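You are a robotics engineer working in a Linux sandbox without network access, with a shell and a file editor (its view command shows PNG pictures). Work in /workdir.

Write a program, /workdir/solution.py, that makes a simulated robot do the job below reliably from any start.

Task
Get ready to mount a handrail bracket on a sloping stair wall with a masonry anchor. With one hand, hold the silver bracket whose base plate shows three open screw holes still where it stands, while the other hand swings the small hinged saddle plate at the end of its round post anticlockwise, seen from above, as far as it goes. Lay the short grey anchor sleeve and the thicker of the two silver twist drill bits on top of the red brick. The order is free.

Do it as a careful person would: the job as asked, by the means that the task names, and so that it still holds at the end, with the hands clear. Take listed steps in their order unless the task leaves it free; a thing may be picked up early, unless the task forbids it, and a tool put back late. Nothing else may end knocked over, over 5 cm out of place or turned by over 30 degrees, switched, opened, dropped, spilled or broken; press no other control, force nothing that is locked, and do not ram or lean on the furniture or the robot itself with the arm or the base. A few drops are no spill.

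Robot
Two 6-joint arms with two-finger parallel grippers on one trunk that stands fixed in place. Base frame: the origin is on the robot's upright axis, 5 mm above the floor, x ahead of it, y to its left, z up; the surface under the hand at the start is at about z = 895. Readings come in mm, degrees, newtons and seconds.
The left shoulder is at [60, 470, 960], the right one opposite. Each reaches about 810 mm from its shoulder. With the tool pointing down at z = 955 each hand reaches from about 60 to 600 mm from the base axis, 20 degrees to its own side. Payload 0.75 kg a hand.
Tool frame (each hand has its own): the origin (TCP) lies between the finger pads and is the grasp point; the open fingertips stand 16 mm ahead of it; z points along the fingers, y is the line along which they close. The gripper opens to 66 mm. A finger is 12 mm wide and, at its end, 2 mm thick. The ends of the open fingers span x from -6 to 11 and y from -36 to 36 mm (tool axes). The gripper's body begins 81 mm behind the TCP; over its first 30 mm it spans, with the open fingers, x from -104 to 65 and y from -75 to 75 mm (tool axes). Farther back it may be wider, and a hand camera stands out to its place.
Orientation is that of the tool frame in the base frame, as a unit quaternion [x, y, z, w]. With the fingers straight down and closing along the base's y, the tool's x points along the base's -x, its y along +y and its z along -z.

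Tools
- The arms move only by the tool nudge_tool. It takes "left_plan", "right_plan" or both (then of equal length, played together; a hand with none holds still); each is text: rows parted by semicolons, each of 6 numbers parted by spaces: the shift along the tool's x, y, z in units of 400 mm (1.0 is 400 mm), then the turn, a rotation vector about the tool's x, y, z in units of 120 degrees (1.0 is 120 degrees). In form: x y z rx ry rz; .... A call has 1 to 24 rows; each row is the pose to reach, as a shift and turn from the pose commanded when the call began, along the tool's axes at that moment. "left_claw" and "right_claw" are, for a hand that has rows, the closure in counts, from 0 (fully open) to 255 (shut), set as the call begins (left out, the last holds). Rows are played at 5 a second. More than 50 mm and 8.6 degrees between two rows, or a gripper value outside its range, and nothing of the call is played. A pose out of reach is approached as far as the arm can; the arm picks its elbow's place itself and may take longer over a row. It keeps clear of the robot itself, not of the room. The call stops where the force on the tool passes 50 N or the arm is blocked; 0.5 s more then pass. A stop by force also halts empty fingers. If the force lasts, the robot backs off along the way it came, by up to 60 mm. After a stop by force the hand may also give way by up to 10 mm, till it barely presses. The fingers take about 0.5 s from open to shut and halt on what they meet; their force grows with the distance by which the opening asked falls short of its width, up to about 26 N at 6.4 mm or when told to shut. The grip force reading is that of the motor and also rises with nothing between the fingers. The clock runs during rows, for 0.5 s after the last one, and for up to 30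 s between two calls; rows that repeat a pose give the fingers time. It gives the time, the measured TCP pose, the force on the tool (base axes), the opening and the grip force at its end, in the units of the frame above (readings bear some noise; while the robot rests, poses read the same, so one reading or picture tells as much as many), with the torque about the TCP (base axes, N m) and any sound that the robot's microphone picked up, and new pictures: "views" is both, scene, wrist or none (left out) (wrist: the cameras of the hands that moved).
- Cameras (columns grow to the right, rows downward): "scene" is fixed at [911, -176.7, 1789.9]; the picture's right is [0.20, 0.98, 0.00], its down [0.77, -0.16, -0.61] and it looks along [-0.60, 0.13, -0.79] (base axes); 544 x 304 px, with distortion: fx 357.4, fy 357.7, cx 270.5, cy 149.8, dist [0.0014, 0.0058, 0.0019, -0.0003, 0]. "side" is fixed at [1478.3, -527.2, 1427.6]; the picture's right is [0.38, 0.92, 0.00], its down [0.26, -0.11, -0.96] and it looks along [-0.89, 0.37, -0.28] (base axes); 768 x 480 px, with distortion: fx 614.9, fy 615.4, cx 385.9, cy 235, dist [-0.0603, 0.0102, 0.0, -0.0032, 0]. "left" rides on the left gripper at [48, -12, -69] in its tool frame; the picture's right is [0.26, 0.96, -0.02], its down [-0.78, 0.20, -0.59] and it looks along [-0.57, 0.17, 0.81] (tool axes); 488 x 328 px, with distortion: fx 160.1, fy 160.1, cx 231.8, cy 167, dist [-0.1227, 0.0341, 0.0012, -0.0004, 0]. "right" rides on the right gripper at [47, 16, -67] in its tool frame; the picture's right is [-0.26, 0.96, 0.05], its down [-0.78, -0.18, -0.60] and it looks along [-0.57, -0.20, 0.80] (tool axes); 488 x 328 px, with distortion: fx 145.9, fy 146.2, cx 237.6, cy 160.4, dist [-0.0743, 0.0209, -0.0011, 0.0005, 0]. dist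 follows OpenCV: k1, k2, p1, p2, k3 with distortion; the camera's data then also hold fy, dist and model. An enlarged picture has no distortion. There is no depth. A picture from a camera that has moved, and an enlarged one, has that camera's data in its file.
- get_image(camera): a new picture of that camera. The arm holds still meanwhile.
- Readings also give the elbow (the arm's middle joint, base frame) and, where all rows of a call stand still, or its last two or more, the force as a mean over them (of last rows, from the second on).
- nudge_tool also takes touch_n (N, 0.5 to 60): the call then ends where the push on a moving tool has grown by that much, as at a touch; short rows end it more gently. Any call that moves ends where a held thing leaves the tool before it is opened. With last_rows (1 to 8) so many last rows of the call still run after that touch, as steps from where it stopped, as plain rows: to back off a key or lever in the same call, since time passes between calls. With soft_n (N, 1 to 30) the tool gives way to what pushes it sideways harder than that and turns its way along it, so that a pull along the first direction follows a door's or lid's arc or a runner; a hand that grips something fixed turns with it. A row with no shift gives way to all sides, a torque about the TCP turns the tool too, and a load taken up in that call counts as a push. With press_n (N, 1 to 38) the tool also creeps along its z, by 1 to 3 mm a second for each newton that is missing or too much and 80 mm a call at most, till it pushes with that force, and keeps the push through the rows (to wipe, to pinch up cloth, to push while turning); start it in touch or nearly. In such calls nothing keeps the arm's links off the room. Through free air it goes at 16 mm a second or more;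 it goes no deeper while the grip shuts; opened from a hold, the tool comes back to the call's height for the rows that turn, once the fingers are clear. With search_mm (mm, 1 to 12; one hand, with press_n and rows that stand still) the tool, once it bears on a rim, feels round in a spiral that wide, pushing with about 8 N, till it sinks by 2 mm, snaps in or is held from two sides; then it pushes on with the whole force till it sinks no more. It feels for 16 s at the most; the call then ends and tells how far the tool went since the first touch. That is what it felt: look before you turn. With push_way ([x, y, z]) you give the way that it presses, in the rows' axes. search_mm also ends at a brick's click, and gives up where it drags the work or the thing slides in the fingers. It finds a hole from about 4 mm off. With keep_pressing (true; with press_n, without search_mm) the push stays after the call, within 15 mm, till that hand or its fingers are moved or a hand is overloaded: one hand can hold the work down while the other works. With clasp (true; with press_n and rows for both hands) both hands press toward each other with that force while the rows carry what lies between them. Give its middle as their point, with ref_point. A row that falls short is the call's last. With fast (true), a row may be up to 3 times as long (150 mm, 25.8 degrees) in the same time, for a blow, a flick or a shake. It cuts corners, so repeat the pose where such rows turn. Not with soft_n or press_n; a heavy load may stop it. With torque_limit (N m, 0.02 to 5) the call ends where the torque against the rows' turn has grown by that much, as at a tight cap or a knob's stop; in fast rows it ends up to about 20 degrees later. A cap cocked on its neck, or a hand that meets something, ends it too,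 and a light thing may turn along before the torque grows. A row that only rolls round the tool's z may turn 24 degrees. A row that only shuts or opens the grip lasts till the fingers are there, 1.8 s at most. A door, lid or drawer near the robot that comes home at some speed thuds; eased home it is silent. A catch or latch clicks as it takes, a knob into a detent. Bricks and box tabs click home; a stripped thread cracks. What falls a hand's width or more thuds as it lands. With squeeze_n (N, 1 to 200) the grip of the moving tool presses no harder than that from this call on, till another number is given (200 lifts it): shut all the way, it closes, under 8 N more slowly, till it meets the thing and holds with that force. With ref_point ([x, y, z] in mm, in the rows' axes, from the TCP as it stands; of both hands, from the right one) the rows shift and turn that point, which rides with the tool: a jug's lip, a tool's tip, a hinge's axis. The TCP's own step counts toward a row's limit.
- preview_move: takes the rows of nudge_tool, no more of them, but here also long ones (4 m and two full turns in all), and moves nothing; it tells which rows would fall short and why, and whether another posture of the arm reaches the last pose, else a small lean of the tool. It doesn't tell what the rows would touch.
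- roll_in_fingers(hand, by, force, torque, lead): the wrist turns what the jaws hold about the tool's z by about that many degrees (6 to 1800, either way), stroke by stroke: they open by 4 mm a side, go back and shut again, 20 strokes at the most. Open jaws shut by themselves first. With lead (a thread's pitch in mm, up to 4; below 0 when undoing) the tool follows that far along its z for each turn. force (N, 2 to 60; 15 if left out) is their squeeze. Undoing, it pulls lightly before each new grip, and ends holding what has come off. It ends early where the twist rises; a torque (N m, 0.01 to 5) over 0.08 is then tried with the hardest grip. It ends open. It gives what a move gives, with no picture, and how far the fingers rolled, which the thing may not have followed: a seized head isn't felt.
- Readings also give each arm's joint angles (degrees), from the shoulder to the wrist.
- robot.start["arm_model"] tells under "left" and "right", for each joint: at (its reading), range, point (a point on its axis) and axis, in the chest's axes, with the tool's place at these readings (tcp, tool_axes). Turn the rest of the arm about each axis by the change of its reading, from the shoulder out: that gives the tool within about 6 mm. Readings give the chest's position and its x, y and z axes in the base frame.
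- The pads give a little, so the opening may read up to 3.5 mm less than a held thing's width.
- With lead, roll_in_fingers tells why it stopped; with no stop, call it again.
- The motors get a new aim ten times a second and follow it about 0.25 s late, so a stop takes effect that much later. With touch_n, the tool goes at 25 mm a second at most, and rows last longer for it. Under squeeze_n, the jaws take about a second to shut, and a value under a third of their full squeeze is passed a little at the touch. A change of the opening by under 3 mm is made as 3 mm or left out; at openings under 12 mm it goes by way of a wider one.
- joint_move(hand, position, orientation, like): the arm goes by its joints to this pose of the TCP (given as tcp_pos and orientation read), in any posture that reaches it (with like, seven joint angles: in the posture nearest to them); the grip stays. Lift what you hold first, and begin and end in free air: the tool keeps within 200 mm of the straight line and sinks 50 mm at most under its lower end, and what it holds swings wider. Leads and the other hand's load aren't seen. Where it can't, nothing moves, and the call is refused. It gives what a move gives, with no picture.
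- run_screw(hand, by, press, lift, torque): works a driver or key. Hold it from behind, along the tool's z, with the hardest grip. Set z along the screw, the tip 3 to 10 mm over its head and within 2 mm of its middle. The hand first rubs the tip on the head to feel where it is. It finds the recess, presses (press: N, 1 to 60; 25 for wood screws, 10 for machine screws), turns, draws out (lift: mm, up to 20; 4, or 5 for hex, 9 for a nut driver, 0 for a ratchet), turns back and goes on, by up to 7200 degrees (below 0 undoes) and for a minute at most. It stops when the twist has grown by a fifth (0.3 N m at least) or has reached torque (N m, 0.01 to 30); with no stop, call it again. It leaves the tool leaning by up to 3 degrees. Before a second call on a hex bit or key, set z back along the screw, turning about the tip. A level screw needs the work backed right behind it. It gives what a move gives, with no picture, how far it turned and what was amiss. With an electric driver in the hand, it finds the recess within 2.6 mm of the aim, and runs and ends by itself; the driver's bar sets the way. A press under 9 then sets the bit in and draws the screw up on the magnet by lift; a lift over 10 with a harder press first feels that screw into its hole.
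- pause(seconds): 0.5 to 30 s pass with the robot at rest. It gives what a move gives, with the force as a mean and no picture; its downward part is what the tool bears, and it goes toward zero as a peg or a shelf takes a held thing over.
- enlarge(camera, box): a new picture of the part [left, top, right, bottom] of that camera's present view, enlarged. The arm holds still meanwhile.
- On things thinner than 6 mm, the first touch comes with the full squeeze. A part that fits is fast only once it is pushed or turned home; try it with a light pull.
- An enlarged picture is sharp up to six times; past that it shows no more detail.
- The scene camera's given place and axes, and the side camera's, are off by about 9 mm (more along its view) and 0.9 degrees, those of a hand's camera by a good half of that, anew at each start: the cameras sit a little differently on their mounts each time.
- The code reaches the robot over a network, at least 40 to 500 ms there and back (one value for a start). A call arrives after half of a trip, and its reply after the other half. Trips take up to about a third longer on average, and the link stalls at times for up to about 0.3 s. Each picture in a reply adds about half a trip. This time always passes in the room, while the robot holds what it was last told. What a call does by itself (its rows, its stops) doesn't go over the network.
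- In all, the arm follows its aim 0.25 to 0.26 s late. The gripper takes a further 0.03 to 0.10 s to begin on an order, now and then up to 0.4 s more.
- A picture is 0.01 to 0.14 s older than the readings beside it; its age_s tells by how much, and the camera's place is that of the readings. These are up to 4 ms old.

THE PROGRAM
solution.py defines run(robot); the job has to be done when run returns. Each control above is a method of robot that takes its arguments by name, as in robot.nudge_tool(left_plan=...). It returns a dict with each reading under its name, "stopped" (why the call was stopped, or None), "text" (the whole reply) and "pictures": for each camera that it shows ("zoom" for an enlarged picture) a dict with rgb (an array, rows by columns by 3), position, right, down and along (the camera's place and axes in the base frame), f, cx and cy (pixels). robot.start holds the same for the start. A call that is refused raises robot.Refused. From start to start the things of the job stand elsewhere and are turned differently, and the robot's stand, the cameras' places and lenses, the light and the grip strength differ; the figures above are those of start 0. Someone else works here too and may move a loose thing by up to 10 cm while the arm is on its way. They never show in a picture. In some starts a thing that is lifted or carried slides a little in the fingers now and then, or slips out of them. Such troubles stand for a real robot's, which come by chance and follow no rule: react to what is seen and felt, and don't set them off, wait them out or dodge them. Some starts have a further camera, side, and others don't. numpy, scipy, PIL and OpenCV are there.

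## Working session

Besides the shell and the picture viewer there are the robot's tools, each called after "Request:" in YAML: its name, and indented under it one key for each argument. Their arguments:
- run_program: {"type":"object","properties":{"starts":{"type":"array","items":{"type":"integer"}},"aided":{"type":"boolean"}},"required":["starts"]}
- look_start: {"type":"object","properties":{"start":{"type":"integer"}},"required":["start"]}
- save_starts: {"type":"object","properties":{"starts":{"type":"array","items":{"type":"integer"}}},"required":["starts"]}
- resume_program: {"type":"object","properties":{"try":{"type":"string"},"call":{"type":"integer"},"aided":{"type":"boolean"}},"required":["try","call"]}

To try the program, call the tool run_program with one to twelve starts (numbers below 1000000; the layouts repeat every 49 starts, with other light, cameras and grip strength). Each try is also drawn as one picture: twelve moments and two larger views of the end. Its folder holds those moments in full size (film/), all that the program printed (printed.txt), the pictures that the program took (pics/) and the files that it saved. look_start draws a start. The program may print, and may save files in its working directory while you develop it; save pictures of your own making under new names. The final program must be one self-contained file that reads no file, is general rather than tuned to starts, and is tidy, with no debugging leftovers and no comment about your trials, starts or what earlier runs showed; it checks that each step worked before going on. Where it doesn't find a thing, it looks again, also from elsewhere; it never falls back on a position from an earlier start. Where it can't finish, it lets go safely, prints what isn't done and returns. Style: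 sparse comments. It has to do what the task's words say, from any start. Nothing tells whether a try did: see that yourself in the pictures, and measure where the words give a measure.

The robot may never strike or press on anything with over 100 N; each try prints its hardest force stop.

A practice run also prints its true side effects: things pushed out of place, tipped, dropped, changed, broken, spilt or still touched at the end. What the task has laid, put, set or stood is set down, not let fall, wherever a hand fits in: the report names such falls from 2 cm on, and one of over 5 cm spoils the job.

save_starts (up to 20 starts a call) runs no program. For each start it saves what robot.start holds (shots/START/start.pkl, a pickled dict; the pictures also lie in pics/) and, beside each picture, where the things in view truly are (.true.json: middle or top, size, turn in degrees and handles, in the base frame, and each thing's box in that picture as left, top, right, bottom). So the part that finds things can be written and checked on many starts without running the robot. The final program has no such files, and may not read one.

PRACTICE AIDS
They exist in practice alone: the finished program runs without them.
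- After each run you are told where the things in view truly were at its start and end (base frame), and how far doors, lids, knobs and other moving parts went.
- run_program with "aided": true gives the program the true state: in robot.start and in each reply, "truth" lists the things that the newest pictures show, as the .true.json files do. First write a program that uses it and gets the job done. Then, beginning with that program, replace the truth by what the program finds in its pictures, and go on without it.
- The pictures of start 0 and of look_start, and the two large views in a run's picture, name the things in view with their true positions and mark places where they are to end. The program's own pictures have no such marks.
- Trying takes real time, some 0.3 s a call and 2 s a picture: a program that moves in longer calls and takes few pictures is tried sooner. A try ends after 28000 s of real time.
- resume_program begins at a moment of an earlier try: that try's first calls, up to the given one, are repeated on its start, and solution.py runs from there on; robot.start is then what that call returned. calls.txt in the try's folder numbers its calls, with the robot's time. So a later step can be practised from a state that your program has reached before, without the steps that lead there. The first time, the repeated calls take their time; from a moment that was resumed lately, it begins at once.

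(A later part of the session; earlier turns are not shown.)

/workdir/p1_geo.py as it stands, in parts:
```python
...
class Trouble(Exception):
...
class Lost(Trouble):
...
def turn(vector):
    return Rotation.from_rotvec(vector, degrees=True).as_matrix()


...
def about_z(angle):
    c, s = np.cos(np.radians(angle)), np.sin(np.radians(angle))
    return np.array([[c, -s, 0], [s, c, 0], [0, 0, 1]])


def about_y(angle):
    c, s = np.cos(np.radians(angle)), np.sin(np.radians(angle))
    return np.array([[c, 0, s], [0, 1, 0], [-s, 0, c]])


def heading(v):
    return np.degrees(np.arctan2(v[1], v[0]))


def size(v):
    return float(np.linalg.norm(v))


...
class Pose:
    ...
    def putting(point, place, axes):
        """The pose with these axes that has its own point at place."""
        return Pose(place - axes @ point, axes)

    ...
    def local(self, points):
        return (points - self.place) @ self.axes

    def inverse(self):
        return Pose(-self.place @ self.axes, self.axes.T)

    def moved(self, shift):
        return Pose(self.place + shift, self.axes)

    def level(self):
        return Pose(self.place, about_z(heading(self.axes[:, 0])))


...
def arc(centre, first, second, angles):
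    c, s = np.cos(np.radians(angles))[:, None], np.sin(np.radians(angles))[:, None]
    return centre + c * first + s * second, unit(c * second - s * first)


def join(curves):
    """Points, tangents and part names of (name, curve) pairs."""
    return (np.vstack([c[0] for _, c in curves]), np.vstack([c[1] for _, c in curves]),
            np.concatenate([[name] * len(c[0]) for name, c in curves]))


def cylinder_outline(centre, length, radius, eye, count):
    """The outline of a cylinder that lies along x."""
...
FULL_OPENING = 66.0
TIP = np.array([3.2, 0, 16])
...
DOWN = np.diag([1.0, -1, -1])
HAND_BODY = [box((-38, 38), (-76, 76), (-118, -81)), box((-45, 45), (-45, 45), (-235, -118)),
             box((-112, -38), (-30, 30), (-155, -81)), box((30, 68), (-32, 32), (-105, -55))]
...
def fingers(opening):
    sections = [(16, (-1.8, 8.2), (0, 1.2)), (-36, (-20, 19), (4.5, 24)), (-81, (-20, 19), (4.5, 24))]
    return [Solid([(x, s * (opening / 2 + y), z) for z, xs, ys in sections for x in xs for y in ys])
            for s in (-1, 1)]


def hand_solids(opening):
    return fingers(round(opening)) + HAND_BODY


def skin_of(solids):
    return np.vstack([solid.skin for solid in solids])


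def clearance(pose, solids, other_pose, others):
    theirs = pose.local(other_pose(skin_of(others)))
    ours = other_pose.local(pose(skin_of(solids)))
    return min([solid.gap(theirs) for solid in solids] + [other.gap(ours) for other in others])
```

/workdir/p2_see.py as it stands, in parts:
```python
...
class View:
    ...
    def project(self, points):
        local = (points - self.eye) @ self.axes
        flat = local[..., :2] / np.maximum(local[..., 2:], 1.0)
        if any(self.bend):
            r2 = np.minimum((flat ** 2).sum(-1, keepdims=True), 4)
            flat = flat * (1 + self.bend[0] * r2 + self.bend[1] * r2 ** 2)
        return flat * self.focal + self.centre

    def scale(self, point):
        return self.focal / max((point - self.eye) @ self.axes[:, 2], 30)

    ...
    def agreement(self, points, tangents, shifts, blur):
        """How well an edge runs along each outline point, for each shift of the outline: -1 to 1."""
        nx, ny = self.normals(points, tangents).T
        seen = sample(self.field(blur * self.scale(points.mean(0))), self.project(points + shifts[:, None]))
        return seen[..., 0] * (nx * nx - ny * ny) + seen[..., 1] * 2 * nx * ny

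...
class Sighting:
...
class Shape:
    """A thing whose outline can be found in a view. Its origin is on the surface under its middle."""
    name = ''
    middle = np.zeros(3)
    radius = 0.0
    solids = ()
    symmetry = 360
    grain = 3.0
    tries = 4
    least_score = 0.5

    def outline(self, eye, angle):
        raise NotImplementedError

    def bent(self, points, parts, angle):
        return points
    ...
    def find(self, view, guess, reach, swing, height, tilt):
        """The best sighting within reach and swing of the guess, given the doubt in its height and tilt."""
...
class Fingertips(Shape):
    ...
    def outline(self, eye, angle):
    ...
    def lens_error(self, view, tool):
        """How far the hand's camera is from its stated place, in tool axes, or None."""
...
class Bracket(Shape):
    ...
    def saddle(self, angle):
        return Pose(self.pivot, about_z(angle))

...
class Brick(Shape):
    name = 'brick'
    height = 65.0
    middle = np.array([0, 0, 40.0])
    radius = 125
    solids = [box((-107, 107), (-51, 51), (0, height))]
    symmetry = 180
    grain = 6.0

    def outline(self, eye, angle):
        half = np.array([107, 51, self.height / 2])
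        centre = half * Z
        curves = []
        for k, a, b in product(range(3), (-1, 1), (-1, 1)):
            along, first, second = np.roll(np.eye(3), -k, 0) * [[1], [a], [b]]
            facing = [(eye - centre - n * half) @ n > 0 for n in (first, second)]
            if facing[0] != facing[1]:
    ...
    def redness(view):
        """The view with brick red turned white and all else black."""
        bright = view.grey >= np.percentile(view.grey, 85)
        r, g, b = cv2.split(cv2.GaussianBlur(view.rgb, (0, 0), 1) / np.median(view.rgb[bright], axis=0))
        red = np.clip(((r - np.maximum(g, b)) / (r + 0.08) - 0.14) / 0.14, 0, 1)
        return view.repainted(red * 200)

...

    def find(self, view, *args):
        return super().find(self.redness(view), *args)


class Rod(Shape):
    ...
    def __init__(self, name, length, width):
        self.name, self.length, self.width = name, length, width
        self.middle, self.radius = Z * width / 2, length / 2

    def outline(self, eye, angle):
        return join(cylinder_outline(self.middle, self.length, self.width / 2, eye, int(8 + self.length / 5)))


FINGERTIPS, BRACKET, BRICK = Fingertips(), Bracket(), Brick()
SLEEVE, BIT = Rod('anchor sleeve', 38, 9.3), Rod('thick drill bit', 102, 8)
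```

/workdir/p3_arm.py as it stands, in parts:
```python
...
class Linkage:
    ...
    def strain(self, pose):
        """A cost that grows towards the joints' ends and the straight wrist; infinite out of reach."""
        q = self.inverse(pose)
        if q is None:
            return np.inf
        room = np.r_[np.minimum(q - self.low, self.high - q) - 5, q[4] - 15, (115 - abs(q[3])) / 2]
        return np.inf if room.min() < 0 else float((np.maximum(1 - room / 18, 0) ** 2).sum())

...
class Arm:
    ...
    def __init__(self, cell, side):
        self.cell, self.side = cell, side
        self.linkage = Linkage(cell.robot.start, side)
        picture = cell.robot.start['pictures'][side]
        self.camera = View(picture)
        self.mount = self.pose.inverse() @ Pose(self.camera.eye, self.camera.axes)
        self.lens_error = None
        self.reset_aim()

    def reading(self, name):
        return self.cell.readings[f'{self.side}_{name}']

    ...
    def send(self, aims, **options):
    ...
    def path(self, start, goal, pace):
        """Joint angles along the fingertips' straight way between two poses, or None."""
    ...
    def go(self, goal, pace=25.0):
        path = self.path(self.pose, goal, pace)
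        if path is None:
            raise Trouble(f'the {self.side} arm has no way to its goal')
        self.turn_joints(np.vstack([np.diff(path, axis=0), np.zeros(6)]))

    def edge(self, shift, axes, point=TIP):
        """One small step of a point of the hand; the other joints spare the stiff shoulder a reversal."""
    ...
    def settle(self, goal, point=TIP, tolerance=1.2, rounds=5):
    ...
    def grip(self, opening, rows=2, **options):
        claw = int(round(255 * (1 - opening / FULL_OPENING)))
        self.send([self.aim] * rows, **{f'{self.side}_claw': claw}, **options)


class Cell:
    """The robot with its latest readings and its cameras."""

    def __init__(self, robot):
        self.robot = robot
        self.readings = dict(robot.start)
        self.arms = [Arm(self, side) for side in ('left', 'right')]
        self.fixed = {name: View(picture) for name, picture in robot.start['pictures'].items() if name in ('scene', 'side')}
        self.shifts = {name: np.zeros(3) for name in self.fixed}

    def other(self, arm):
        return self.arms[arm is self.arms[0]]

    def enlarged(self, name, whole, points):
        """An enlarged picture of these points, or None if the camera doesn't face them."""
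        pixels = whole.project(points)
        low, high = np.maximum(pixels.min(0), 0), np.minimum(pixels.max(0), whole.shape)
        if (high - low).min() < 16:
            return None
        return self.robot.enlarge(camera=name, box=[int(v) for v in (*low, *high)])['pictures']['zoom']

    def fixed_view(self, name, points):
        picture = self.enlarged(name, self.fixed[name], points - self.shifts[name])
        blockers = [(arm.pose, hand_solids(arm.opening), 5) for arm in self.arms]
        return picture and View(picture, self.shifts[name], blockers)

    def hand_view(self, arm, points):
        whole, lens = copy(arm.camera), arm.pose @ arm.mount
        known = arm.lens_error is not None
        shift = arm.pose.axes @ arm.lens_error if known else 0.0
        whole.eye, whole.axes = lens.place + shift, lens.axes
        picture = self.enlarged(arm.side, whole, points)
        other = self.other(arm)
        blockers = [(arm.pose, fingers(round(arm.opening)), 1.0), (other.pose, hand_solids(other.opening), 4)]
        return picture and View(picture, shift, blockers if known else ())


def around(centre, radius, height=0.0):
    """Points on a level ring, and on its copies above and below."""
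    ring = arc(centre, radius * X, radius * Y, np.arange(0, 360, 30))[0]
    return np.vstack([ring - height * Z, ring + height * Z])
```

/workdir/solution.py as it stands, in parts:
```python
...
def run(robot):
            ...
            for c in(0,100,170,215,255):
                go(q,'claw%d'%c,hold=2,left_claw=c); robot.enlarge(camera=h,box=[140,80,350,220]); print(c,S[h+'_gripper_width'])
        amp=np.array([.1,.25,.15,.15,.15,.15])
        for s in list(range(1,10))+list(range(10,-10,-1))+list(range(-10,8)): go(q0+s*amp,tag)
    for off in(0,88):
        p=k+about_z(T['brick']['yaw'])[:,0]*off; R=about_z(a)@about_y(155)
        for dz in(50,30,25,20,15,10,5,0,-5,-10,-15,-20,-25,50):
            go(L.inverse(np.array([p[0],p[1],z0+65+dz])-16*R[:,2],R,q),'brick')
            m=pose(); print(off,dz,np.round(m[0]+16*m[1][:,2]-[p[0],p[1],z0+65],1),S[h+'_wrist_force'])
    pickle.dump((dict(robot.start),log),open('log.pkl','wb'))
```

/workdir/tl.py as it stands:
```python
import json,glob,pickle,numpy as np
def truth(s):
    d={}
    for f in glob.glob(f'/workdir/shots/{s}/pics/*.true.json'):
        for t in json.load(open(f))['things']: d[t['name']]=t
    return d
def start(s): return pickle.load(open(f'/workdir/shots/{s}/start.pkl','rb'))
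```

View /workdir/v/a.png

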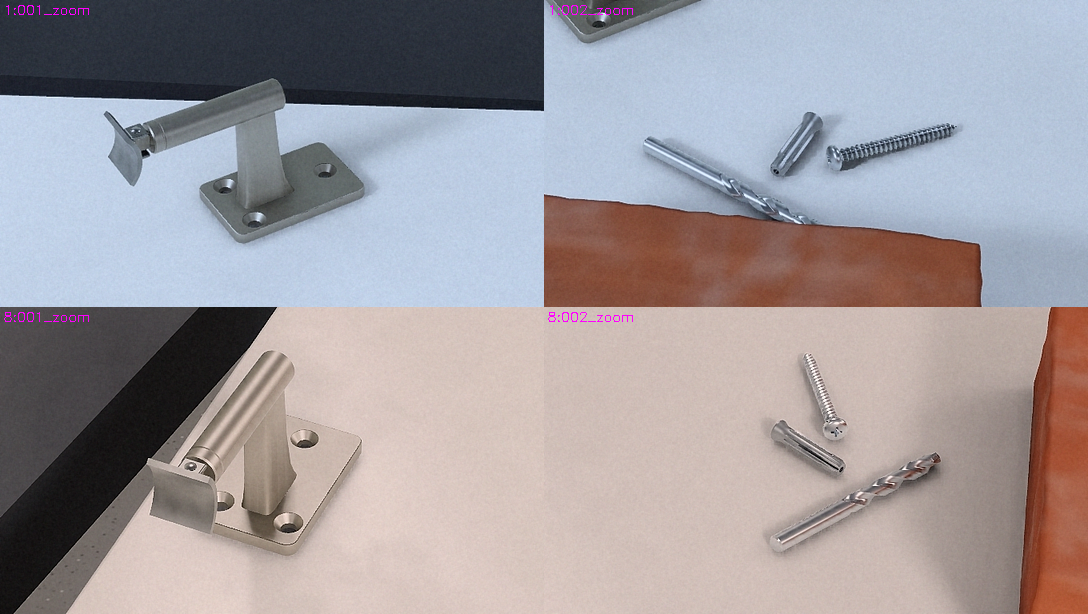

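```bash
cd /workdir && df -h . | tail -1 && python3 - <<'EOF'
s=open('p3_arm.py').read()
i=s.index('class Cell:')
s=s[:i]+'''class Cell:
    """The robot with its latest readings and its cameras."""

    def __init__(self, robot):
        self.robot = robot
        self.readings = dict(robot.start)
        self.arms = [Arm(self, side) for side in ('left', 'right')]
        self.scene = View(robot.start['pictures']['scene'])
        self.scene_error = np.zeros(3)

    def other(self, arm):
        return self.arms[arm is self.arms[0]]

    def enlarged(self, name, whole, points, detail):
        """A picture of these points with about detail pixels a mm, joined from tiles; None if they are out of view."""
        pixels = whole.project(points)
        low, high = np.maximum(pixels.min(0), 0), np.minimum(pixels.max(0), whole.shape)
        if (high - low).min() < 8:
            return None
        zoom = min(detail / whole.scale(points.mean(0)), 6)
        counts = np.ceil((high - low) * zoom / whole.shape - 0.15).clip(1).astype(int)
        step = (high - low) / counts
        tiles = []
        for index in np.array(list(np.ndindex(*counts))):
            box = np.r_[low + step * index - 3, low + step * (index + 1) + 3].clip(0, np.tile(whole.shape, 2))
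            tiles.append(self.robot.enlarge(camera=name, box=[int(v) for v in box])['pictures']['zoom'])
        return stitched(tiles)

    def scene_view(self, points, detail, blockers):
        picture = self.enlarged('scene', self.scene, points - self.scene_error, detail)
        hands = [(arm.pose, hand_solids(arm.opening), 5) for arm in self.arms]
        return picture and View(picture, self.scene_error, hands + blockers)


def stitched(tiles):
    if len(tiles) == 1:
        return tiles[0]
    focal = tiles[0]['f']
    frames = [(np.array([[0, 0], t['rgb'].shape[1::-1]]) - [t['cx'], t['cy']]) * focal / t['f'] for t in tiles]
    low, high = np.vstack(frames).min(0), np.vstack(frames).max(0)
    width, height = (high - low).astype(int)
    rgb = np.full((height, width, 3), np.median(tiles[0]['rgb'], axis=(0, 1)), np.uint8)
    for tile, frame in zip(tiles, frames):
        place = np.column_stack([np.eye(2) * focal / tile['f'], frame[0] - low])
        cv2.warpAffine(tile['rgb'], place, (width, height), rgb, borderMode=cv2.BORDER_TRANSPARENT)
    return dict(tiles[0], rgb=rgb, cx=-low[0], cy=-low[1])


def around(centre, radius, height=0.0):
    """Points on a level ring, and on its copies above and below."""
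    ring = arc(centre, radius * X, radius * Y, np.arange(0, 360, 30))[0]
    return np.vstack([ring - height * Z, ring + height * Z])


'''
s=s.replace('''        self.send([self.aim] * rows, **{f'{self.side}_claw': claw}, **options)
''','''        self.send([self.aim] * rows, **{f'{self.side}_claw': claw}, **options)

    def touch_down(self, goal):
        """Lower the fingertips over their goal until they sink no more."""
        heights = [np.inf] * 3
        while self.pose(TIP)[2] > goal(TIP)[2] - 18:
            heights.append(self.pose(TIP)[2])
            if heights[-4] - heights[-1] < 1.2:
                return
            sinking = heights[-2] - heights[-1] > 1
            self.edge((goal(TIP) - self.pose(TIP)) * [0.6, 0.6, 0] * sinking - 2.5 * Z, goal.axes if sinking else self.pose.axes)
        raise Trouble('the hand met no surface')

    def view(self, points, detail, blockers):
        whole, lens = copy(self.camera), self.pose @ self.mount
        shift = self.pose.axes @ self.lens_error
        whole.eye, whole.axes = lens.place + shift, lens.axes
        picture = self.cell.enlarged(self.side, whole, points, detail)
        other = self.cell.other(self)
        hands = [(self.pose, fingers(round(self.opening)), 1), (other.pose, hand_solids(other.opening), 4)]
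        return picture and View(picture, shift, hands + blockers)

    def calibrate(self):
        """Find the camera's true place on the hand from the open fingertips."""
        if self.calibrated:
            return
        tips = self.pose(FINGERTIPS.outline(None, 0)[0])
        view = self.view(np.vstack([around(tip, 14, 14) for tip in tips]), 0, [])
        view.blockers = []
        error = FINGERTIPS.lens_error(view, self.pose)
        if error is not None:
            self.lens_error, self.calibrated = error, True
''')
s=s.replace("        self.lens_error = None\n","        self.lens_error, self.calibrated = np.zeros(3), False\n")
open('p3_arm.py','w').write(s)
EOF
cat > p4_plan.py <<'EOF'
# Plans: hand poses in the frame of the thing that they work on

POST_GRIP = np.array([3.0, 0, 5])
ROD_OPENING = 19.0


def attitude(course, lean, tilt=0.0):
    """Fingers down and camera ahead, leant forward, tilted sideways and set on a course."""
    return about_z(course) @ turn(tilt * X) @ about_y(-lean) @ DOWN


def backed(pose, distance, rise=0.0):
    return pose.moved(rise * Z - distance * pose.axes[:, 2])


def crowding(gap, least, ample):
    return np.inf if gap < least else 2 * max(0.0, (ample - gap) / (ample - least)) ** 2


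def lowest(pose):
    return pose(skin_of(HAND_BODY))[:, 2].min()


def hindrance(pose, opening, obstacles):
    return sum(crowding(clearance(pose, hand_solids(opening), *obstacle), 3, 25) for obstacle in obstacles)


def cheapest(options, further):
    """The (cost, choice) option that is cheapest with its further cost added, which is slow to reckon."""
    best = np.inf, None
    for cost, choice in sorted(options, key=lambda option: option[0]):
        if cost >= best[0]:
            break
        best = min(best, (cost + further(choice), choice), key=lambda option: option[0])
    return best


@dataclass
class Push:
    """One open finger's tip on the saddle: on its front (face 1) or back (-1), at the end that turns it anticlockwise."""
    face: int
    corner: np.ndarray
    axes: np.ndarray

    def pose(self, angle, depth=0.0):
        spot = [2.3 + self.face * (1.2 - depth), 9.8 * self.face, 3]
        return Pose.putting(self.corner, BRACKET.saddle(angle)(spot), self.axes)


def holds(arm, bracket, obstacles):
    for facing, lean, tilt in product((1, -1), range(15, 61, 15), range(-60, 61, 15)):
        spot = BRACKET.pivot * Z + (-5 if abs(tilt) <= 15 else 20) * X
        hold = Pose.putting(POST_GRIP, spot, attitude(90 - 90 * facing, facing * lean, tilt))
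        pose = bracket @ hold
        cost = 3 * max(arm.linkage.strain(p) for p in (pose, backed(pose, 50, 35)))
        if cost < np.inf:
            cost += (facing < 0) * 0.4 + (tilt / 60) ** 2 + ((lean - 25) / 50) ** 2 + crowding(lowest(hold), 15, 50)
            yield cost + hindrance(pose, FULL_OPENING, obstacles), hold


def pushes(arm, bracket, obstacles):
    ways = [(1, course, (course - 205) / 70) for course in range(145, 266, 15)]
    ways += [(-1, course, 0.7 + abs(course - 95) / 100) for course in range(50, 156, 15)]
    for (face, course, askew), lean, roll, side in product(ways, (35, 48, 60), (-30, 0, 30), (-1, 1)):
        push = Push(face, np.array([8.2, side * (FULL_OPENING + 1) / 2, 16]), attitude(course, lean) @ about_z(roll))
        end = push.pose(BRACKET.stop)
        pose = bracket @ end
        cost = 3 * max(arm.linkage.strain(p) for p in (pose, backed(pose, 50, 35)))
        if cost < np.inf:
            idle = fingers(FULL_OPENING)[side < 0]
            cost += askew ** 2 + (roll / 50) ** 2 + ((lean - 55) / 30) ** 2 + crowding(lowest(end), 15, 50)
            cost += crowding(clearance(end, [idle], Pose(), BRACKET.solids), 6, 15)
            yield cost + hindrance(pose, FULL_OPENING, obstacles), push


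def plan_swing(arms, bracket, obstacles):
    """Holder, hold, pusher and push."""
    def between(choice):
        _, hold, _, push = choice
        return crowding(clearance(hold, hand_solids(16), push.pose(BRACKET.stop), hand_solids(FULL_OPENING)), 15, 45)

    options = [(a + b, (holder, hold, pusher, push)) for holder, pusher in (arms, arms[::-1])
               for (a, hold), (b, push) in product(holds(holder, bracket, obstacles), pushes(pusher, bracket, obstacles))]
    return cheapest(options, between)


def pinch(course, lean, tilt):
    """The hand on a rod that lies along the course at the origin, its fingertips down on the surface."""
    axes = attitude(course, lean, tilt)
    return Pose.putting(TIP, 5 * abs(axes[2, 0]) * Z, axes)


def plan_laying(arm, rod, lean, brick, taken):
    """The cost of laying a rod on the brick, clear of the rods on it, and the rod's place and the hand's pose."""
    def beside(choice):
        spot, hand = choice
        return sum(crowding(clearance(brick @ hand, hand_solids(26), *other), 6, 18)
                   + crowding(clearance(brick @ spot, rod.solids, *other), 12, 28) for other in taken)

    options = []
    radial = heading(brick.local(brick.place * 2 - arm.linkage.shoulder))
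    for x, y, swing, tilt in product((-55, -38, -21, 21, 38, 55), (-20, -10, 0, 10, 20), range(-180, 180, 15), (-15, 0, 15)):
        spot = Pose((x, y, BRICK.height), about_z(radial + swing))
        hand = pinch(radial + swing, lean, tilt).moved(spot.place)
        cost = 3 * arm.linkage.strain((brick @ hand).moved(20 * Z))
        if cost < np.inf:
            overhang = np.abs(spot([X * rod.radius, -X * rod.radius])[:, 1]).max() - 42
            options.append((cost + (x / 40) ** 2 + (y / 18) ** 2 + (tilt / 12) ** 2 + (max(overhang, 0) / 14) ** 2, (spot, hand)))
    return cheapest(options, beside)


def plan_pick(arms, rod, place, brick, obstacles, taken):
    """Arm, lean and pinch; the lean has to suit the laying too, since the rod must come down level."""
    @lru_cache(maxsize=None)
    def laying(arm, lean):
        return plan_laying(arm, rod, lean, brick, taken)[0]

    def further(choice):
        arm, lean, hand = choice
        return hindrance(place @ hand, ROD_OPENING, obstacles) + laying(arm, lean)

    options = []
    for arm, course, lean, tilt in product(arms, (0, 180), range(-35, 36, 7), (-24, -12, 0, 12, 24)):
        hand = pinch(course, lean, tilt)
        cost = 3 * max(arm.linkage.strain((place @ hand).moved(rise * Z)) for rise in (0, 90))
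        options.append((cost + (lean / 30) ** 2 + (tilt / 15) ** 2 + crowding(lowest(hand), 14, 30), (arm, lean, hand)))
    return cheapest(options, further)


EOF
python3 - <<'EOF'
s=open('/workdir/p2_see.py').read()
s=s.replace("""        self.middle, self.radius = Z * width / 2, length / 2
""","""        self.middle, self.radius = Z * width / 2, length / 2
        self.solids = [box((-length / 2, length / 2), (-width / 2, width / 2), (0, width))]
""")
open('/workdir/p2_see.py','w').write(s)
EOF
cat p1_geo.py p2_see.py p3_arm.py p4_plan.py > core.py
cat > t2.py <<'EOF'
from core import *
from tl import truth,start
import types,time,sys
def poses(t):
    z0=t['brick']['foot_top_z'][0]
    b=t['bare handrail bracket']; A=about_z(b['yaw']+90)
    P={'bracket':Pose(np.array(t['bracket saddle']['pivot'])-A@BRACKET.pivot,A)}
    for k,n,d in(('brick','brick',0),('sleeve','lead anchor',90),('bit','thick masonry bit',90)):
        P[k]=Pose(t[n]['centre'][:2]+[z0],about_z(t[n]['yaw']+d))
    return P
if __name__=='__main__':
  for s in range(39):
    st=start(s); cell=Cell(types.SimpleNamespace(start=st)); P=poses(truth(s)); t0=time.time()
    c,ch=plan_swing(cell.arms,P['bracket'],[(P['brick'],BRICK.solids)])
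    out='%2d d%3.0f '%(s,heading(P['bracket'].axes[:,0])%360)
    if ch:
        h,hold,p,push=ch; z=hold.axes[:,2]; pz=push.axes[:,2]
        out+='c%.1f %s cam%+d lean%2.0f tilt%3.0f| f%+d g%3.0f l%2.0f r%3.0f gap%3.0f'%(c,h.side[0],np.sign(hold.axes[0,0]),np.degrees(np.arcsin(z[0])),heading([-z[2],z[1]]),push.face,heading(pz)%360,np.degrees(np.arccos(-pz[2])),np.degrees(np.arcsin(push.axes[2,1])),clearance(hold,hand_solids(16),push.pose(40),hand_solids(66)))
    taken=[]
    for k,rod in(('sleeve',SLEEVE),('bit',BIT)):
        c,ch=plan_pick(cell.arms,rod,P[k],P['brick'],[(P['brick'],BRICK.solids),(P['bracket'],BRACKET.solids)],taken)
        if not ch: out+='| none'; continue
        arm,lean,hand=ch; c2,(spot,hd)=plan_laying(arm,rod,lean,P['brick'],taken); taken=[(P['brick']@spot,rod.solids)]
        out+='| c%.1f %s l%3d t%3.0f>%3.0f %3.0f,%3.0f e%2.0f'%(c,arm.side[0],lean,np.degrees(np.arcsin(hand.axes[2,1])),np.degrees(np.arcsin(hd.axes[2,1])),*spot.place[:2],arm.linkage.inverse(P['brick']@hd)[2])
    print(out,'%.0fs'%(time.time()-t0))
EOF
python3 t2.py
```

```text
/dev/vda        252G  1.6G   80G   2% /
 0 d262 c0.3 l cam+1 lean30 tilt-15| f+1 g190 l48 r  0 gap 40| c0.8 l l-21 t  0>  0  21,  0 e60| c1.9 l l-28 t  0>  0 -38,  0 e58 2s
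 1 d306 c0.9 l cam-1 lean30 tilt-15| f+1 g175 l48 r  0 gap 36| c2.4 l l-35 t  0>  0  21,  0 e60| c7.1 l l-28 t-12> 15 -21, 20 e52 2s
 2 d250 c0.3 l cam+1 lean30 tilt  0| f+1 g205 l48 r  0 gap 36| c1.1 l l-21 t  0>  0  21, 10 e59| c2.1 l l-28 t  0>  0 -38,  0 e56 2s
 3 d301 c1.0 l cam+1 lean30 tilt-15| f+1 g160 l48 r  0 gap 32| c1.8 l l-28 t  0>  0  21, 10 e55| c6.0 l l-28 t-12>  0  55,-10 e54 1s
 4 d285 c0.3 l cam+1 lean30 tilt-15| f+1 g190 l48 r  0 gap 40| c1.2 l l-28 t  0>  0  21,  0 e58| c6.7 l l-28 t-12>  0  55,-20 e63 2s
 5 d231 c0.4 l cam+1 lean45 tilt  0| f+1 g220 l48 r  0 gap 42| c0.8 l l-21 t  0>  0 -21,  0 e62| c2.9 l l-28 t-12>  0  38,-10 e59 2s
 6 d260 c0.5 l cam+1 lean45 tilt  0| f+1 g190 l48 r  0 gap 42| c11.9 r l 28 t-24>-15 -55, 20 e47| c14.0 r l-35 t  0>-15 -21, 20 e44 1s
 7 d238 c0.4 l cam+1 lean45 tilt  0| f+1 g220 l48 r  0 gap 42| c2.7 l l-35 t  0>  0  21, 10 e59| c6.6 l l-35 t-12>  0  55,  0 e60 1s
 8 d273 c0.3 l cam+1 lean30 tilt-15| f+1 g190 l48 r  0 gap 40| c0.8 l l-21 t  0>  0  21,  0 e62| c2.5 l l-28 t-12>  0 -38,  0 e58 2s
 9 d210 c1.5 l cam+1 lean30 tilt 30| f+1 g235 l48 r  0 gap 25| c8.3 l l-35 t  0> 15 -55,-20 e47| none 1s
10 d274 c0.3 l cam+1 lean30 tilt-15| f+1 g190 l48 r  0 gap 40| c1.7 l l-28 t  0>  0  21, 10 e56| c9.5 l l-21 t-12>  0  55,  0 e49 2s
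11 d333 c2.5 l cam-1 lean30 tilt-15| f-1 g110 l48 r 22 gap 38| c1.8 l l-28 t  0>  0  21, 10 e55| c4.1 l l-35 t  0>  0 -38, 10 e53 1s
12 d267 c0.3 l cam+1 lean30 tilt-15| f+1 g190 l48 r  0 gap 40| c1.2 l l-28 t  0>  0  21,  0 e59| c4.2 l l-28 t 12>  0 -21,  0 e54 2s
13 d265 c0.3 l cam+1 lean30 tilt  0| f+1 g190 l48 r  0 gap 37| c2.1 l l-28 t  0>  0  21, 10 e53| c9.3 l l-28 t 24>  0  55,  0 e57 2s
14 d276 c0.3 l cam+1 lean30 tilt-15| f+1 g190 l48 r  0 gap 40| c1.1 l l-28 t  0>  0  21,  0 e60| c3.2 l l-28 t-12>  0 -21,  0 e53 1s
15 d281 c0.3 l cam+1 lean30 tilt-15| f+1 g190 l48 r  0 gap 40| c1.2 l l-28 t  0>  0  21,  0 e59| c3.1 l l-35 t  0>  0 -38,  0 e57 2s
16 d206 c1.7 l cam+1 lean15 tilt 45| f+1 g235 l48 r  0 gap 26| c2.4 l l-35 t  0>  0  21,  0 e54| c12.8 l l-28 t 24>  0  55,-10 e50 1s
17 d275 c0.3 l cam+1 lean30 tilt  0| f+1 g190 l48 r  0 gap 37| c1.6 l l-28 t  0>  0 -21,-10 e57| c4.6 l l-28 t-12>  0  21,  0 e49 1s
18 d227 c0.5 l cam+1 lean30 tilt 15| f+1 g220 l48 r  0 gap 34| c6.1 l l-35 t  0>  0  55, 20 e51| none 1s
19 d209 c0.3 l cam+1 lean30 tilt 15| f+1 g190 l48 r  0 gap 39| c2.6 l l-35 t  0>  0  21,  0 e59| c6.6 l l-28 t 12> 15 -21, 20 e54 2s
20 d243 c0.3 l cam+1 lean30 tilt  0| f+1 g205 l48 r  0 gap 36| c0.6 l l -7 t  0>  0  21,  0 e56| c1.6 l l-21 t  0>  0 -38,  0 e65 2s
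21 d228 c0.4 l cam+1 lean45 tilt  0| f+1 g220 l48 r  0 gap 42| c2.6 l l-28 t  0>  0 -21,-10 e50| c6.6 l l-28 t 12>  0 -55,  0 e49 2s
22 d276 c0.3 l cam+1 lean30 tilt-15| f+1 g190 l48 r  0 gap 40| c2.3 l l-21 t-12>  0  21, 10 e55| c4.7 l l-21 t 12>  0  55,  0 e59 2s
23 d202 c0.3 l cam+1 lean30 tilt 15| f+1 g190 l48 r  0 gap 39| c0.5 l l-14 t  0>  0 -21,  0 e59| c1.5 l l-21 t  0>  0  38,  0 e57 2s
24 d333 c0.9 l cam+1 lean30 tilt-15| f-1 g110 l48 r  0 gap 41| c1.2 l l-28 t  0>  0 -21,  0 e57| c5.5 l l-28 t-12>  0  21,-10 e50 1s
25 d267 c0.3 l cam+1 lean30 tilt-15| f+1 g190 l48 r  0 gap 40| c1.3 l l-28 t  0>  0 -21,  0 e57| c6.3 l l-28 t-12>  0  21,-10 e52 1s
26 d273 c0.3 l cam+1 lean30 tilt-15| f+1 g190 l48 r  0 gap 40| c0.9 l l-21 t  0>  0 -21,  0 e57| c4.4 l l-21 t-12>  0  21,  0 e50 2s
27 d236 c0.3 l cam+1 lean30 tilt 15| f+1 g205 l48 r  0 gap 37| c3.8 l l-35 t  0>  0  38, 10 e52| none 1s
28 d282 c0.3 l cam+1 lean30 tilt-15| f+1 g190 l48 r  0 gap 40| c1.1 l l-28 t  0>  0  21,  0 e60| c4.0 l l-28 t-12>  0 -21, 10 e55 2s
29 d295 c0.4 l cam+1 lean30 tilt-15| f+1 g190 l48 r  0 gap 40| c2.0 l l-28 t  0>  0  21, 10 e54| c4.7 l l-28 t-12>  0  55,  0 e56 1s
30 d230 c0.4 l cam+1 lean45 tilt  0| f+1 g220 l48 r  0 gap 42| c2.8 l l-28 t  0>  0  21, 10 e52| c4.8 l l-35 t-12>  0 -21,  0 e54 2s
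31 d260 c0.3 l cam+1 lean30 tilt-15| f+1 g190 l48 r  0 gap 40| c2.6 l l-28 t  0>  0  38, 10 e54| c5.9 l l-35 t  0>  0 -21, 10 e49 1s
32 d222 c1.7 l cam+1 lean15 tilt 45| f+1 g220 l48 r  0 gap 25| c7.0 r l-21 t-24>  0 -55, 10 e52| c3.9 r l-35 t  0>  0  21, 10 e54 2s
33 d322 c1.3 l cam-1 lean30 tilt-15| f-1 g110 l48 r  0 gap 43| c1.8 l l-28 t  0>  0  21, 10 e55| c2.8 l l-35 t  0>  0 -21,  0 e59 1s
34 d318 c1.3 l cam-1 lean30 tilt-15| f-1 g110 l48 r  0 gap 43| c1.5 l l-21 t  0>  0 -21,  0 e60| c6.1 l l-21 t 24>  0  21,  0 e50 2s
35 d326 c1.3 l cam-1 lean30 tilt-15| f-1 g110 l48 r  0 gap 43| c0.8 l l-21 t  0>  0  21,  0 e61| c6.1 l l-14 t  0>  0  55,-10 e53 2s
36 d311 c1.1 l cam+1 lean30 tilt-15| f-1 g 95 l48 r  0 gap 36| c1.2 l l-28 t  0>  0  21,  0 e58| c3.6 l l-28 t  0>  0 -21,  0 e52 2s
37 d243 c0.3 l cam+1 lean30 tilt  0| f+1 g205 l48 r  0 gap 36| c1.2 l l-14 t-12>  0 -21,  0 e58| c1.7 l l-21 t  0>  0  21,  0 e63 2s
38 d324 | c0.5 r l-14 t  0>  0  21,  0 e61| c0.9 r l-14 t  0>  0 -21,  0 e59 2s
```

```bash
cd /workdir && cat > p5_job.py <<'EOF'
# The job

class Job:
    def __init__(self, robot):
        self.cell = Cell(robot)
        self.table = 895.0
        self.known = {}
        self.exits = {}

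    def obstacles(self, but):
        return [(seen.pose, shape.solids) for shape, seen in self.known.items() if shape is not but and shape.bulky]

    def survey(self, shape):
        raise NotImplementedError

    def sight(self, arm, shape, guess, reach, blockers=()):
        """The thing as this hand's camera sees it, within reach of the guess."""
        points = around(guess.pose(shape.middle), shape.radius + reach + 6, shape.middle[2] + 5)
        view = arm.view(points, 0, list(blockers))
        seen = view and shape.find(view, guess, reach, swing=4 + reach / 4, height=3 + reach / 6, tilt=3)
        if not seen or seen.score < shape.least_score:
            raise Lost(f'the {arm.side} hand does not see the {shape.name} where it was')
        return seen

    def travel(self, arm, goal):
        """Go over the clutter to a pose above the work."""
        start = arm.pose
        for height in (210, 170, 130, 0):
            way = [start] + [p.moved(max(self.table + height - p(TIP)[2], 0) * Z) for p in (start, goal)] + [goal]
            if all(arm.path(a, b, 25) is not None for a, b in zip(way, way[1:])):
                for before, pose in zip(way, way[1:]):
                    if size(pose.place - before.place) > 1:
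                        arm.go(pose)
                return
        raise Trouble(f'the {arm.side} arm finds no way')

    def park(self, arm):
        way = np.array([190, -0.3 * arm.linkage.shoulder[1], 0])
        place = (arm.linkage.shoulder + way) * [1, 1, 0] + (self.table + 300) * Z
        if size(arm.pose(TIP) - place) > 40:
            self.travel(arm, Pose.putting(TIP, place, attitude(heading(way) + 180, 0)))

    def close_in(self, arm, shape, seen, hand, stages):
        """Approach a pose on a thing, looking again at each stage."""
        for back, rise, reach in stages:
            goal = backed(seen.pose @ hand, back, rise)
            arm.settle(goal, tolerance=1 + (back + rise) / 12)
            seen = self.sight(arm, shape, seen, reach)
        return seen

    def swing_saddle(self):
        bracket = self.known[BRACKET]
        _, choice = plan_swing(self.cell.arms, bracket.pose, self.obstacles(BRACKET))
        if not choice:
            raise Trouble('the bracket is not within reach of both hands')
        holder, hold, pusher, push = choice
        self.travel(holder, backed(bracket.pose @ hold, 50, 45))
        seen = self.sight(holder, BRACKET, bracket, 50)
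        seen = self.close_in(holder, BRACKET, seen, hold, [(50, 10, 15), (20, 0, 8), (0, 0, 6)])
        holder.settle(seen.pose @ hold, POST_GRIP, 0.8)
        holder.grip(0, squeeze_n=25)
        print('held', holder.opening)
        seen = replace(seen, pose=seen.pose.level())
        self.travel(pusher, backed(seen.pose @ push.pose(seen.angle), 50, 35))
        seen = self.sight(pusher, BRACKET, seen, 35)
        seen = self.close_in(pusher, BRACKET, seen, push.pose(seen.angle, -12), [(20, 5, 12), (0, 0, 6)])
        for depth in (-8, -5, -3):
            pusher.settle(seen.pose @ push.pose(seen.angle, depth), push.corner, 1.0, 3)
            seen = self.sight(pusher, BRACKET, seen, 4)
        for _ in range(9):
            goal = seen.pose @ push.pose(seen.angle, 2)
            normal = (seen.pose @ BRACKET.saddle(seen.angle)).axes[:, 0] * push.face
            miss = goal(push.corner) - pusher.pose(push.corner)
            pusher.edge(0.6 * (miss - (miss @ normal) * normal) - 2 * normal, goal.axes, push.corner)
            seen = self.sight(pusher, BRACKET, seen, 4)
            print('  tip', np.round((seen.pose @ BRACKET.saddle(seen.angle)).local(pusher.pose(push.corner)), 1), pusher.reading('wrist_force'))
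        pusher.go(backed(pusher.pose.moved(6 * normal), 15), 8)
        self.sight(pusher, BRACKET, seen, 8)
        pusher.go(backed(pusher.pose, 30, 30))
        self.sight(pusher, BRACKET, seen, 12)
        self.park(pusher)
        holder.grip(FULL_OPENING)
        holder.go(backed(holder.pose, 60), 15)
        self.sight(holder, BRACKET, seen, 30)
        self.park(holder)

    def lay(self, rod):
        place, brick = self.known[rod], self.known[BRICK]
        taken = [(self.known[other].pose, other.solids) for other in (SLEEVE, BIT) if other is not rod]
        _, choice = plan_pick(self.cell.arms, rod, place.pose, brick.pose, self.obstacles(rod), taken)
        if not choice:
            raise Trouble(f'no hand reaches both the {rod.name} and the brick')
        arm, lean, hand = choice
        arm.grip(ROD_OPENING, 1)
        self.travel(arm, backed(place.pose @ hand, 0, 95))
        seen = self.sight(arm, rod, place, 50)
        seen = self.close_in(arm, rod, seen, hand, [(0, 45, 15), (0, 16, 7)])
        arm.settle(backed(seen.pose @ hand, 0, 12))
        arm.touch_down(seen.pose @ hand)
        print('down', np.round(seen.pose.local(arm.pose(TIP)) - hand(TIP), 1))
        arm.grip(0, squeeze_n=20)
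        print('pinched', arm.opening)
        arm.go(backed(arm.pose, 0, 30), 8)
        print('lifted', arm.opening)
        _, (spot, hand) = plan_laying(arm, rod, lean, brick.pose, taken)
        self.travel(arm, backed(brick.pose @ hand, 0, 60))
        seen = self.sight(arm, BRICK, brick, 50)
        arm.settle(backed(seen.pose @ hand, 0, 15), tolerance=3)
        print('carried', arm.opening)
        arm.touch_down(seen.pose @ hand)
        print('down', np.round(seen.pose.local(arm.pose(TIP)) - hand(TIP), 1))
        arm.view(around(arm.pose(TIP), 60, 10), 0, [])
        arm.grip(14)
        arm.grip(26)
        arm.view(around(arm.pose(TIP), 60, 10), 0, [])
        laid = Sighting(seen.pose @ spot)
        arm.go(backed(arm.pose, 0, 40), 8)
        self.known[rod] = Sighting(brick.pose @ spot)
        self.sight(arm, rod, laid, 25)
        self.park(arm)


def run(robot):
    job = Job(robot)
    for arm in job.cell.arms:
        arm.calibrate()
        job.park(arm)
    for shape in (BRICK, BRACKET, SLEEVE, BIT):
        job.survey(shape)
    for step in (job.swing_saddle, lambda: job.lay(BIT), lambda: job.lay(SLEEVE)):
        try:
            step()
        except Trouble as trouble:
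            print(trouble)
            for arm in job.cell.arms:
                arm.grip(40)
                arm.go(backed(arm.pose, 30, 10))
                job.park(arm)
EOF
cat > dev.py <<'EOF'


# ---- dev hooks
import pickle as _pk, time as _time
_T, _LOG, _PIC = {}, [], {}
_NAMES = {'bracket': 'bare handrail bracket', 'brick': 'brick', 'anchor sleeve': 'lead anchor', 'thick drill bit': 'thick masonry bit'}


def _true(name):
    t = _T.get(_NAMES.get(name))
    if not t:
        return None
    if name == 'bracket':
        A = about_z(t['yaw'] + 90)
        s = _T['bracket saddle']
        return Sighting(Pose(np.array(s['pivot']) - A @ BRACKET.pivot, A), s['now'])
    if name == 'brick':
        return Sighting(Pose(t['centre'][:2] + [t['foot_top_z'][0]], about_z(t['yaw'])))
    return Sighting(Pose(np.array(t['centre']) - 4.3 * Z, about_z(t['yaw'] + 90)))


class _Spy:
    def __init__(self, robot):
        self._r, self.start, self.Refused, self.n = robot, robot.start, robot.Refused, 0
        _T.update({t['name']: t for t in robot.start.get('truth') or []})

    def __getattr__(self, name):
        def call(**kw):
            r = getattr(self._r, name)(**kw)
            self.n += 1
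            _T.update({t['name']: t for t in r.get('truth') or []})
            _LOG.append(('call', self.n, name, kw, {k: v for k, v in r.items() if k not in ('pictures', 'text')},
                         [l for l in r['text'].split('\n') if 'reach' in l or 'sound' in l.lower() or 'stop' in l.lower()]))
            return r
        return call


_view_init, _find, _run = View.__init__, Shape.find, run


def _init(self, picture, shift=0.0, blockers=()):
    _view_init(self, picture, shift, blockers)
    self.source = (picture, shift)


def _keep(view):
    picture, shift = view.source
    return (dict(picture, rgb=cv2.imencode('.png', picture['rgb'])[1]), shift,
            [(p.place, p.axes, [s.corners for s in ss], m) for p, ss, m in view.blockers])


def _plain(s):
    return s and (s.pose.place, s.pose.axes, s.angle, s.score)


def _logged_find(self, view, guess, *a, **k):
    t0 = _time.time()
    seen = _find(self, view, guess, *a, **k)
    true = _true(self.name)
    _LOG.append(('find', _SPY.n, self.name, _keep(view), _plain(guess), a, k, _plain(seen), _plain(true)))
    ref = true or guess
    yaw = (heading(seen.pose.axes[:, 0]) - heading(ref.pose.axes[:, 0]) + self.symmetry / 2) % self.symmetry - self.symmetry / 2
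    _say('%3d %-7s s%.2f d%s y%.0f a%.0f/%.0f %.1fs' % (_SPY.n, self.name[-7:], seen.score, np.round(seen.pose.place - ref.pose.place).astype(int), yaw, seen.angle, ref.angle, _time.time() - t0))
    return seen


_OUT = []
_print = print


def _say(*a):
    _OUT.append(' '.join(str(x) for x in a))


def print(*a):
    _say(*a)
    if _LOUD:
        _print(*a)


def run(robot):
    global _SPY
    _SPY = _Spy(robot)
    View.__init__, Shape.find = _init, _logged_find
    try:
        _run(_SPY)
    finally:
        _pk.dump(_LOG, open('log.pkl', 'wb'))
        open('dev.txt', 'w').write('\n'.join(_OUT) + '\n')
_LOUD = False
EOF
cat > dev_truth.py <<'EOF'


def _survey(self, shape):
    if shape is BRICK:
        pts = np.array(list(product((230, 800), (-720, 560), (895, 970))), float)
        view = self.cell.scene_view(pts, 1.5, [])
        _LOG.append(('scene', _keep(view), {n: _plain(_true(n)) for n in _NAMES}, dict(_T)))
    self.known[shape] = _true(shape.name)
    self.table = _true('brick').pose.place[2]
Job.survey = _survey
EOF
cat > build.sh <<'EOF'
#!/bin/sh
cd /workdir
cat p1_geo.py p2_see.py p3_arm.py p4_plan.py p5_job.py > core.py
cat core.py "$@" > solution.py
python3 -c "import solution"
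EOF
chmod +x build.sh
python3 - <<'EOF'
s=open('/workdir/p2_see.py').read()
s=s.replace("    solids = ()\n","    solids = ()\n    bulky = True\n")
s=s.replace("    symmetry = 180\n    grain = 1.6\n","    bulky = False\n    symmetry = 180\n    grain = 1.6\n")
s=s.replace("""    def find(self, view, *args):
        return super().find(self.redness(view), *args)""","""    def find(self, view, *args, **options):
        return super().find(self.redness(view), *args, **options)""")
s=s.replace("""        return join(cylinder_outline(self.middle, self.length, self.width / 2, eye, int(8 + self.length / 5)))
""","""        return join(cylinder_outline(self.middle, self.length, self.width / 2, eye, int(8 + self.length / 5)))

    def likeness(self, view, sighting, agreement, parts):
        ends = agreement[parts == 'end']
        return 0.7 * agreement.mean() + 0.3 * (ends.mean() if len(ends) else 0)
""")
open('/workdir/p2_see.py','w').write(s)
EOF
./build.sh dev.py dev_truth.py
```

```text
(no output)
```

Request:
run_program:
  starts: [0]
  aided: true

```text
start 0: the program ran to its end; ended at 190 s after 163 calls; force stops 1, the hardest at 50 N; side effects: none; picture: runs/007_start0/film.png
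truly, at the start (base frame, mm): bare handrail bracket middle [303.0, 136.0, 932.0], turned 172.0 degrees; bracket saddle middle [294.0, 70.0, 961.0], turned to -0.0 degrees (shut -40.0, open 40.0); lead anchor middle [445.0, 239.0, 899.0], turned -114.0 degrees; brick middle [610.0, 236.0, 927.0], turned 102.0 degrees; thick masonry bit middle [475.0, 213.0, 899.0], turned -30.0 degrees; drill speed slider middle [451.0, -412.0, 1138.0], slid to 0.0 (shut 0.0, open 12.0); hammer drill middle [458.0, -409.0, 1035.0], turned 116.0 degrees; drill direction switch middle [471.0, -402.0, 1075.0], slid to -0.0 (shut -5.0, open 5.0); drill trigger middle [488.0, -394.0, 1057.0], slid to -0.0 (shut 0.0, open 8.0); drill mode collar middle [509.0, -384.0, 1105.0], turned to 45.0 degrees (shut 0.0, open 90.0); pointed pan-head screw middle [439.0, 284.0, 899.0], turned 27.0 degrees; drill chuck middle [539.0, -369.0, 1105.0], turned to 0.0 degrees (shut 0.0, open 150.0); safety goggles middle [426.0, -609.0, 931.0], turned 107.0 degrees; battery pack middle [478.0, -399.0, 919.0], turned 116.0 degrees; pack release button middle [530.0, -373.0, 914.0], turned to -0.0 degrees (shut 0.0, open 12.0); machine screw middle [526.0, 57.0, 898.0], turned 85.0 degrees
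truly, at the end (base frame, mm): bare handrail bracket middle [275.0, 108.0, 932.0], turned 166.0 degrees; bracket saddle middle [259.0, 43.0, 961.0], turned to -0.0 degrees (shut -40.0, open 40.0); lead anchor middle [585.0, 209.0, 965.0], turned -92.0 degrees; brick middle [604.0, 223.0, 927.0], turned 103.0 degrees; thick masonry bit middle [596.0, 253.0, 964.0], turned -114.0 degrees; drill speed slider middle [451.0, -412.0, 1138.0], slid to 0.0 (shut 0.0, open 12.0); hammer drill middle [458.0, -409.0, 1035.0], turned 116.0 degrees; drill direction switch middle [471.0, -402.0, 1075.0], slid to -0.0 (shut -5.0, open 5.0); drill mode collar middle [509.0, -384.0, 1105.0], turned to 45.0 degrees (shut 0.0, open 90.0); drill trigger middle [488.0, -394.0, 1057.0], slid to -0.0 (shut 0.0, open 8.0); drill chuck middle [539.0, -369.0, 1105.0], turned to 0.0 degrees (shut 0.0, open 150.0); pointed pan-head screw middle [439.0, 286.0, 899.0], turned 31.0 degrees; battery pack middle [478.0, -399.0, 919.0], turned 116.0 degrees; pack release button middle [530.0, -373.0, 914.0], turned to -0.0 degrees (shut 0.0, open 12.0); safety goggles middle [426.0, -609.0, 931.0], turned 107.0 degrees; thin masonry bit middle [530.0, -190.0, 897.0], turned -61.0 degrees
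truly, parts that move: bracket saddle turns from -40 (shut) to 40 (open) degrees: -0 at the start, -0 to 0.1 on the way, -0 at the end; drill speed slider slides from 0 (shut) to 12 (open) mm: 0 at the start, 0 to 0 on the way, 0 at the end; drill direction switch slides from -5 (shut) to 5 (open) mm: -0 at the start, -0 to -0 on the way, -0 at the end; drill trigger slides from 0 (shut) to 8 (open) mm: -0 at the start, -0 to -0 on the way, -0 at the end; drill mode collar turns from 0 (shut) to 90 (open) degrees: 45 at the start, 45 to 45 on the way, 45 at the end; drill chuck turns from 0 (shut) to 150 (open) degrees: 0 at the start, 0 to 0 on the way, 0 at the end; pack release button turns from 0 (shut) to 12 (open) degrees: -0 at the start, -0 to -0 on the way, -0 at the end
```

```bash
cd /workdir && cat runs/007_start0/dev.txt
```

```text
 20 bracket s0.79 d[-9  4  6] y-4 a1/-0 0.2s
 22 bracket s0.80 d[-7  2  8] y-3 a-0/-0 0.1s
 24 bracket s0.79 d[-3  3  8] y-3 a-0/-0 0.0s
 26 bracket s0.82 d[-2  2  8] y-3 a-0/-0 0.0s
held 15.8
 36 bracket s0.61 d[-6 -3  3] y0 a-0/0 0.1s
 38 bracket s0.76 d[-4 -3  1] y-3 a0/0 0.1s
 43 bracket s0.73 d[-4 -3  2] y-3 a1/0 0.0s
 46 bracket s0.75 d[-4 -3  1] y-3 a1/0 0.0s
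 48 bracket s0.71 d[-4 -3  3] y-3 a-0/0 0.0s
 52 bracket s0.72 d[-5 -3  3] y-3 a-0/0 0.0s
 54 bracket s0.71 d[-5 -4  3] y-3 a0/0 0.0s
  tip [ 6.1 11.5 -0.3] [-9.9, -18.5, -1.7]
 56 bracket s0.73 d[-5 -4  3] y-3 a0/0 0.0s
  tip [ 5.9 12.5  0.5] [-11.7, -24.9, -3.4]
 58 bracket s0.69 d[-6 -3  1] y-3 a0/0 0.0s
  tip [ 1.9 13.1  7.8] [-9.1, -16.0, -1.3]
 60 bracket s0.76 d[-6 -2  1] y-3 a0/0 0.0s
  tip [-1.7 12.7 10.9] [7.9, 3.6, 5.6]
 62 bracket s0.75 d[-6 -2  1] y-3 a0/0 0.0s
  tip [-4.7 12.6 10.5] [5.8, 0.4, 7.4]
 64 bracket s0.76 d[-7 -1  1] y-3 a0/0 0.0s
  tip [-6.3 12.1  8.2] [6.7, 0.1, 7.5]
 66 bracket s0.72 d[-6  0  2] y-3 a0/0 0.0s
  tip [-8.1 11.7  2.4] [-6.1, -15.5, 1.3]
 68 bracket s0.70 d[-6  0  1] y-3 a0/0 0.0s
  tip [-9.8 11.3  1. ] [5.4, -4.6, 5.1]
 70 bracket s0.69 d[-7 -1  1] y-3 a0/0 0.0s
  tip [-11.   11.3   0.8] [-0.6, -11.4, 2.7]
 72 bracket s0.65 d[-11  -6   2] y-1 a0/0 0.0s
the right arm fell short: stopped in row 4 (right hand): the force on the tool passed its limit at 50 N (the readings are from after the stop); the commanded pose is now the measured one
 87 ill bit s0.59 d[-15  20  -6] y1 a0/0 0.4s
 89 ill bit s0.60 d[-7 17 -8] y6 a0/0 0.0s
 92 ill bit s0.69 d[-6 20 -7] y1 a0/0 0.0s
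down [ 0.7 -0.7  7.1]
pinched 6.4
lifted 6.4
109 brick   s0.93 d[ -9   9 -13] y-2 a0/0 0.2s
carried 6.4
down [-1.  -1.2  8.9]
124 ill bit s0.60 d[  4   6 -16] y-1 a0/0 0.1s
130  sleeve s0.53 d[ -1  15 -17] y-2 a0/0 0.1s
133  sleeve s0.59 d[ 15  12 -23] y0 a0/0 0.0s
136  sleeve s0.69 d[ 16  12 -16] y-0 a0/0 0.0s
down [ 0.  -0.2  9.7]
pinched 8.0
lifted 8.0
147 brick   s0.90 d[ -8  14 -13] y-0 a0/0 0.2s
carried 8.0
down [-1.  -1.9  8. ]
161  sleeve s0.77 d[ 10  11 -19] y-3 a0/0 0.0s
```

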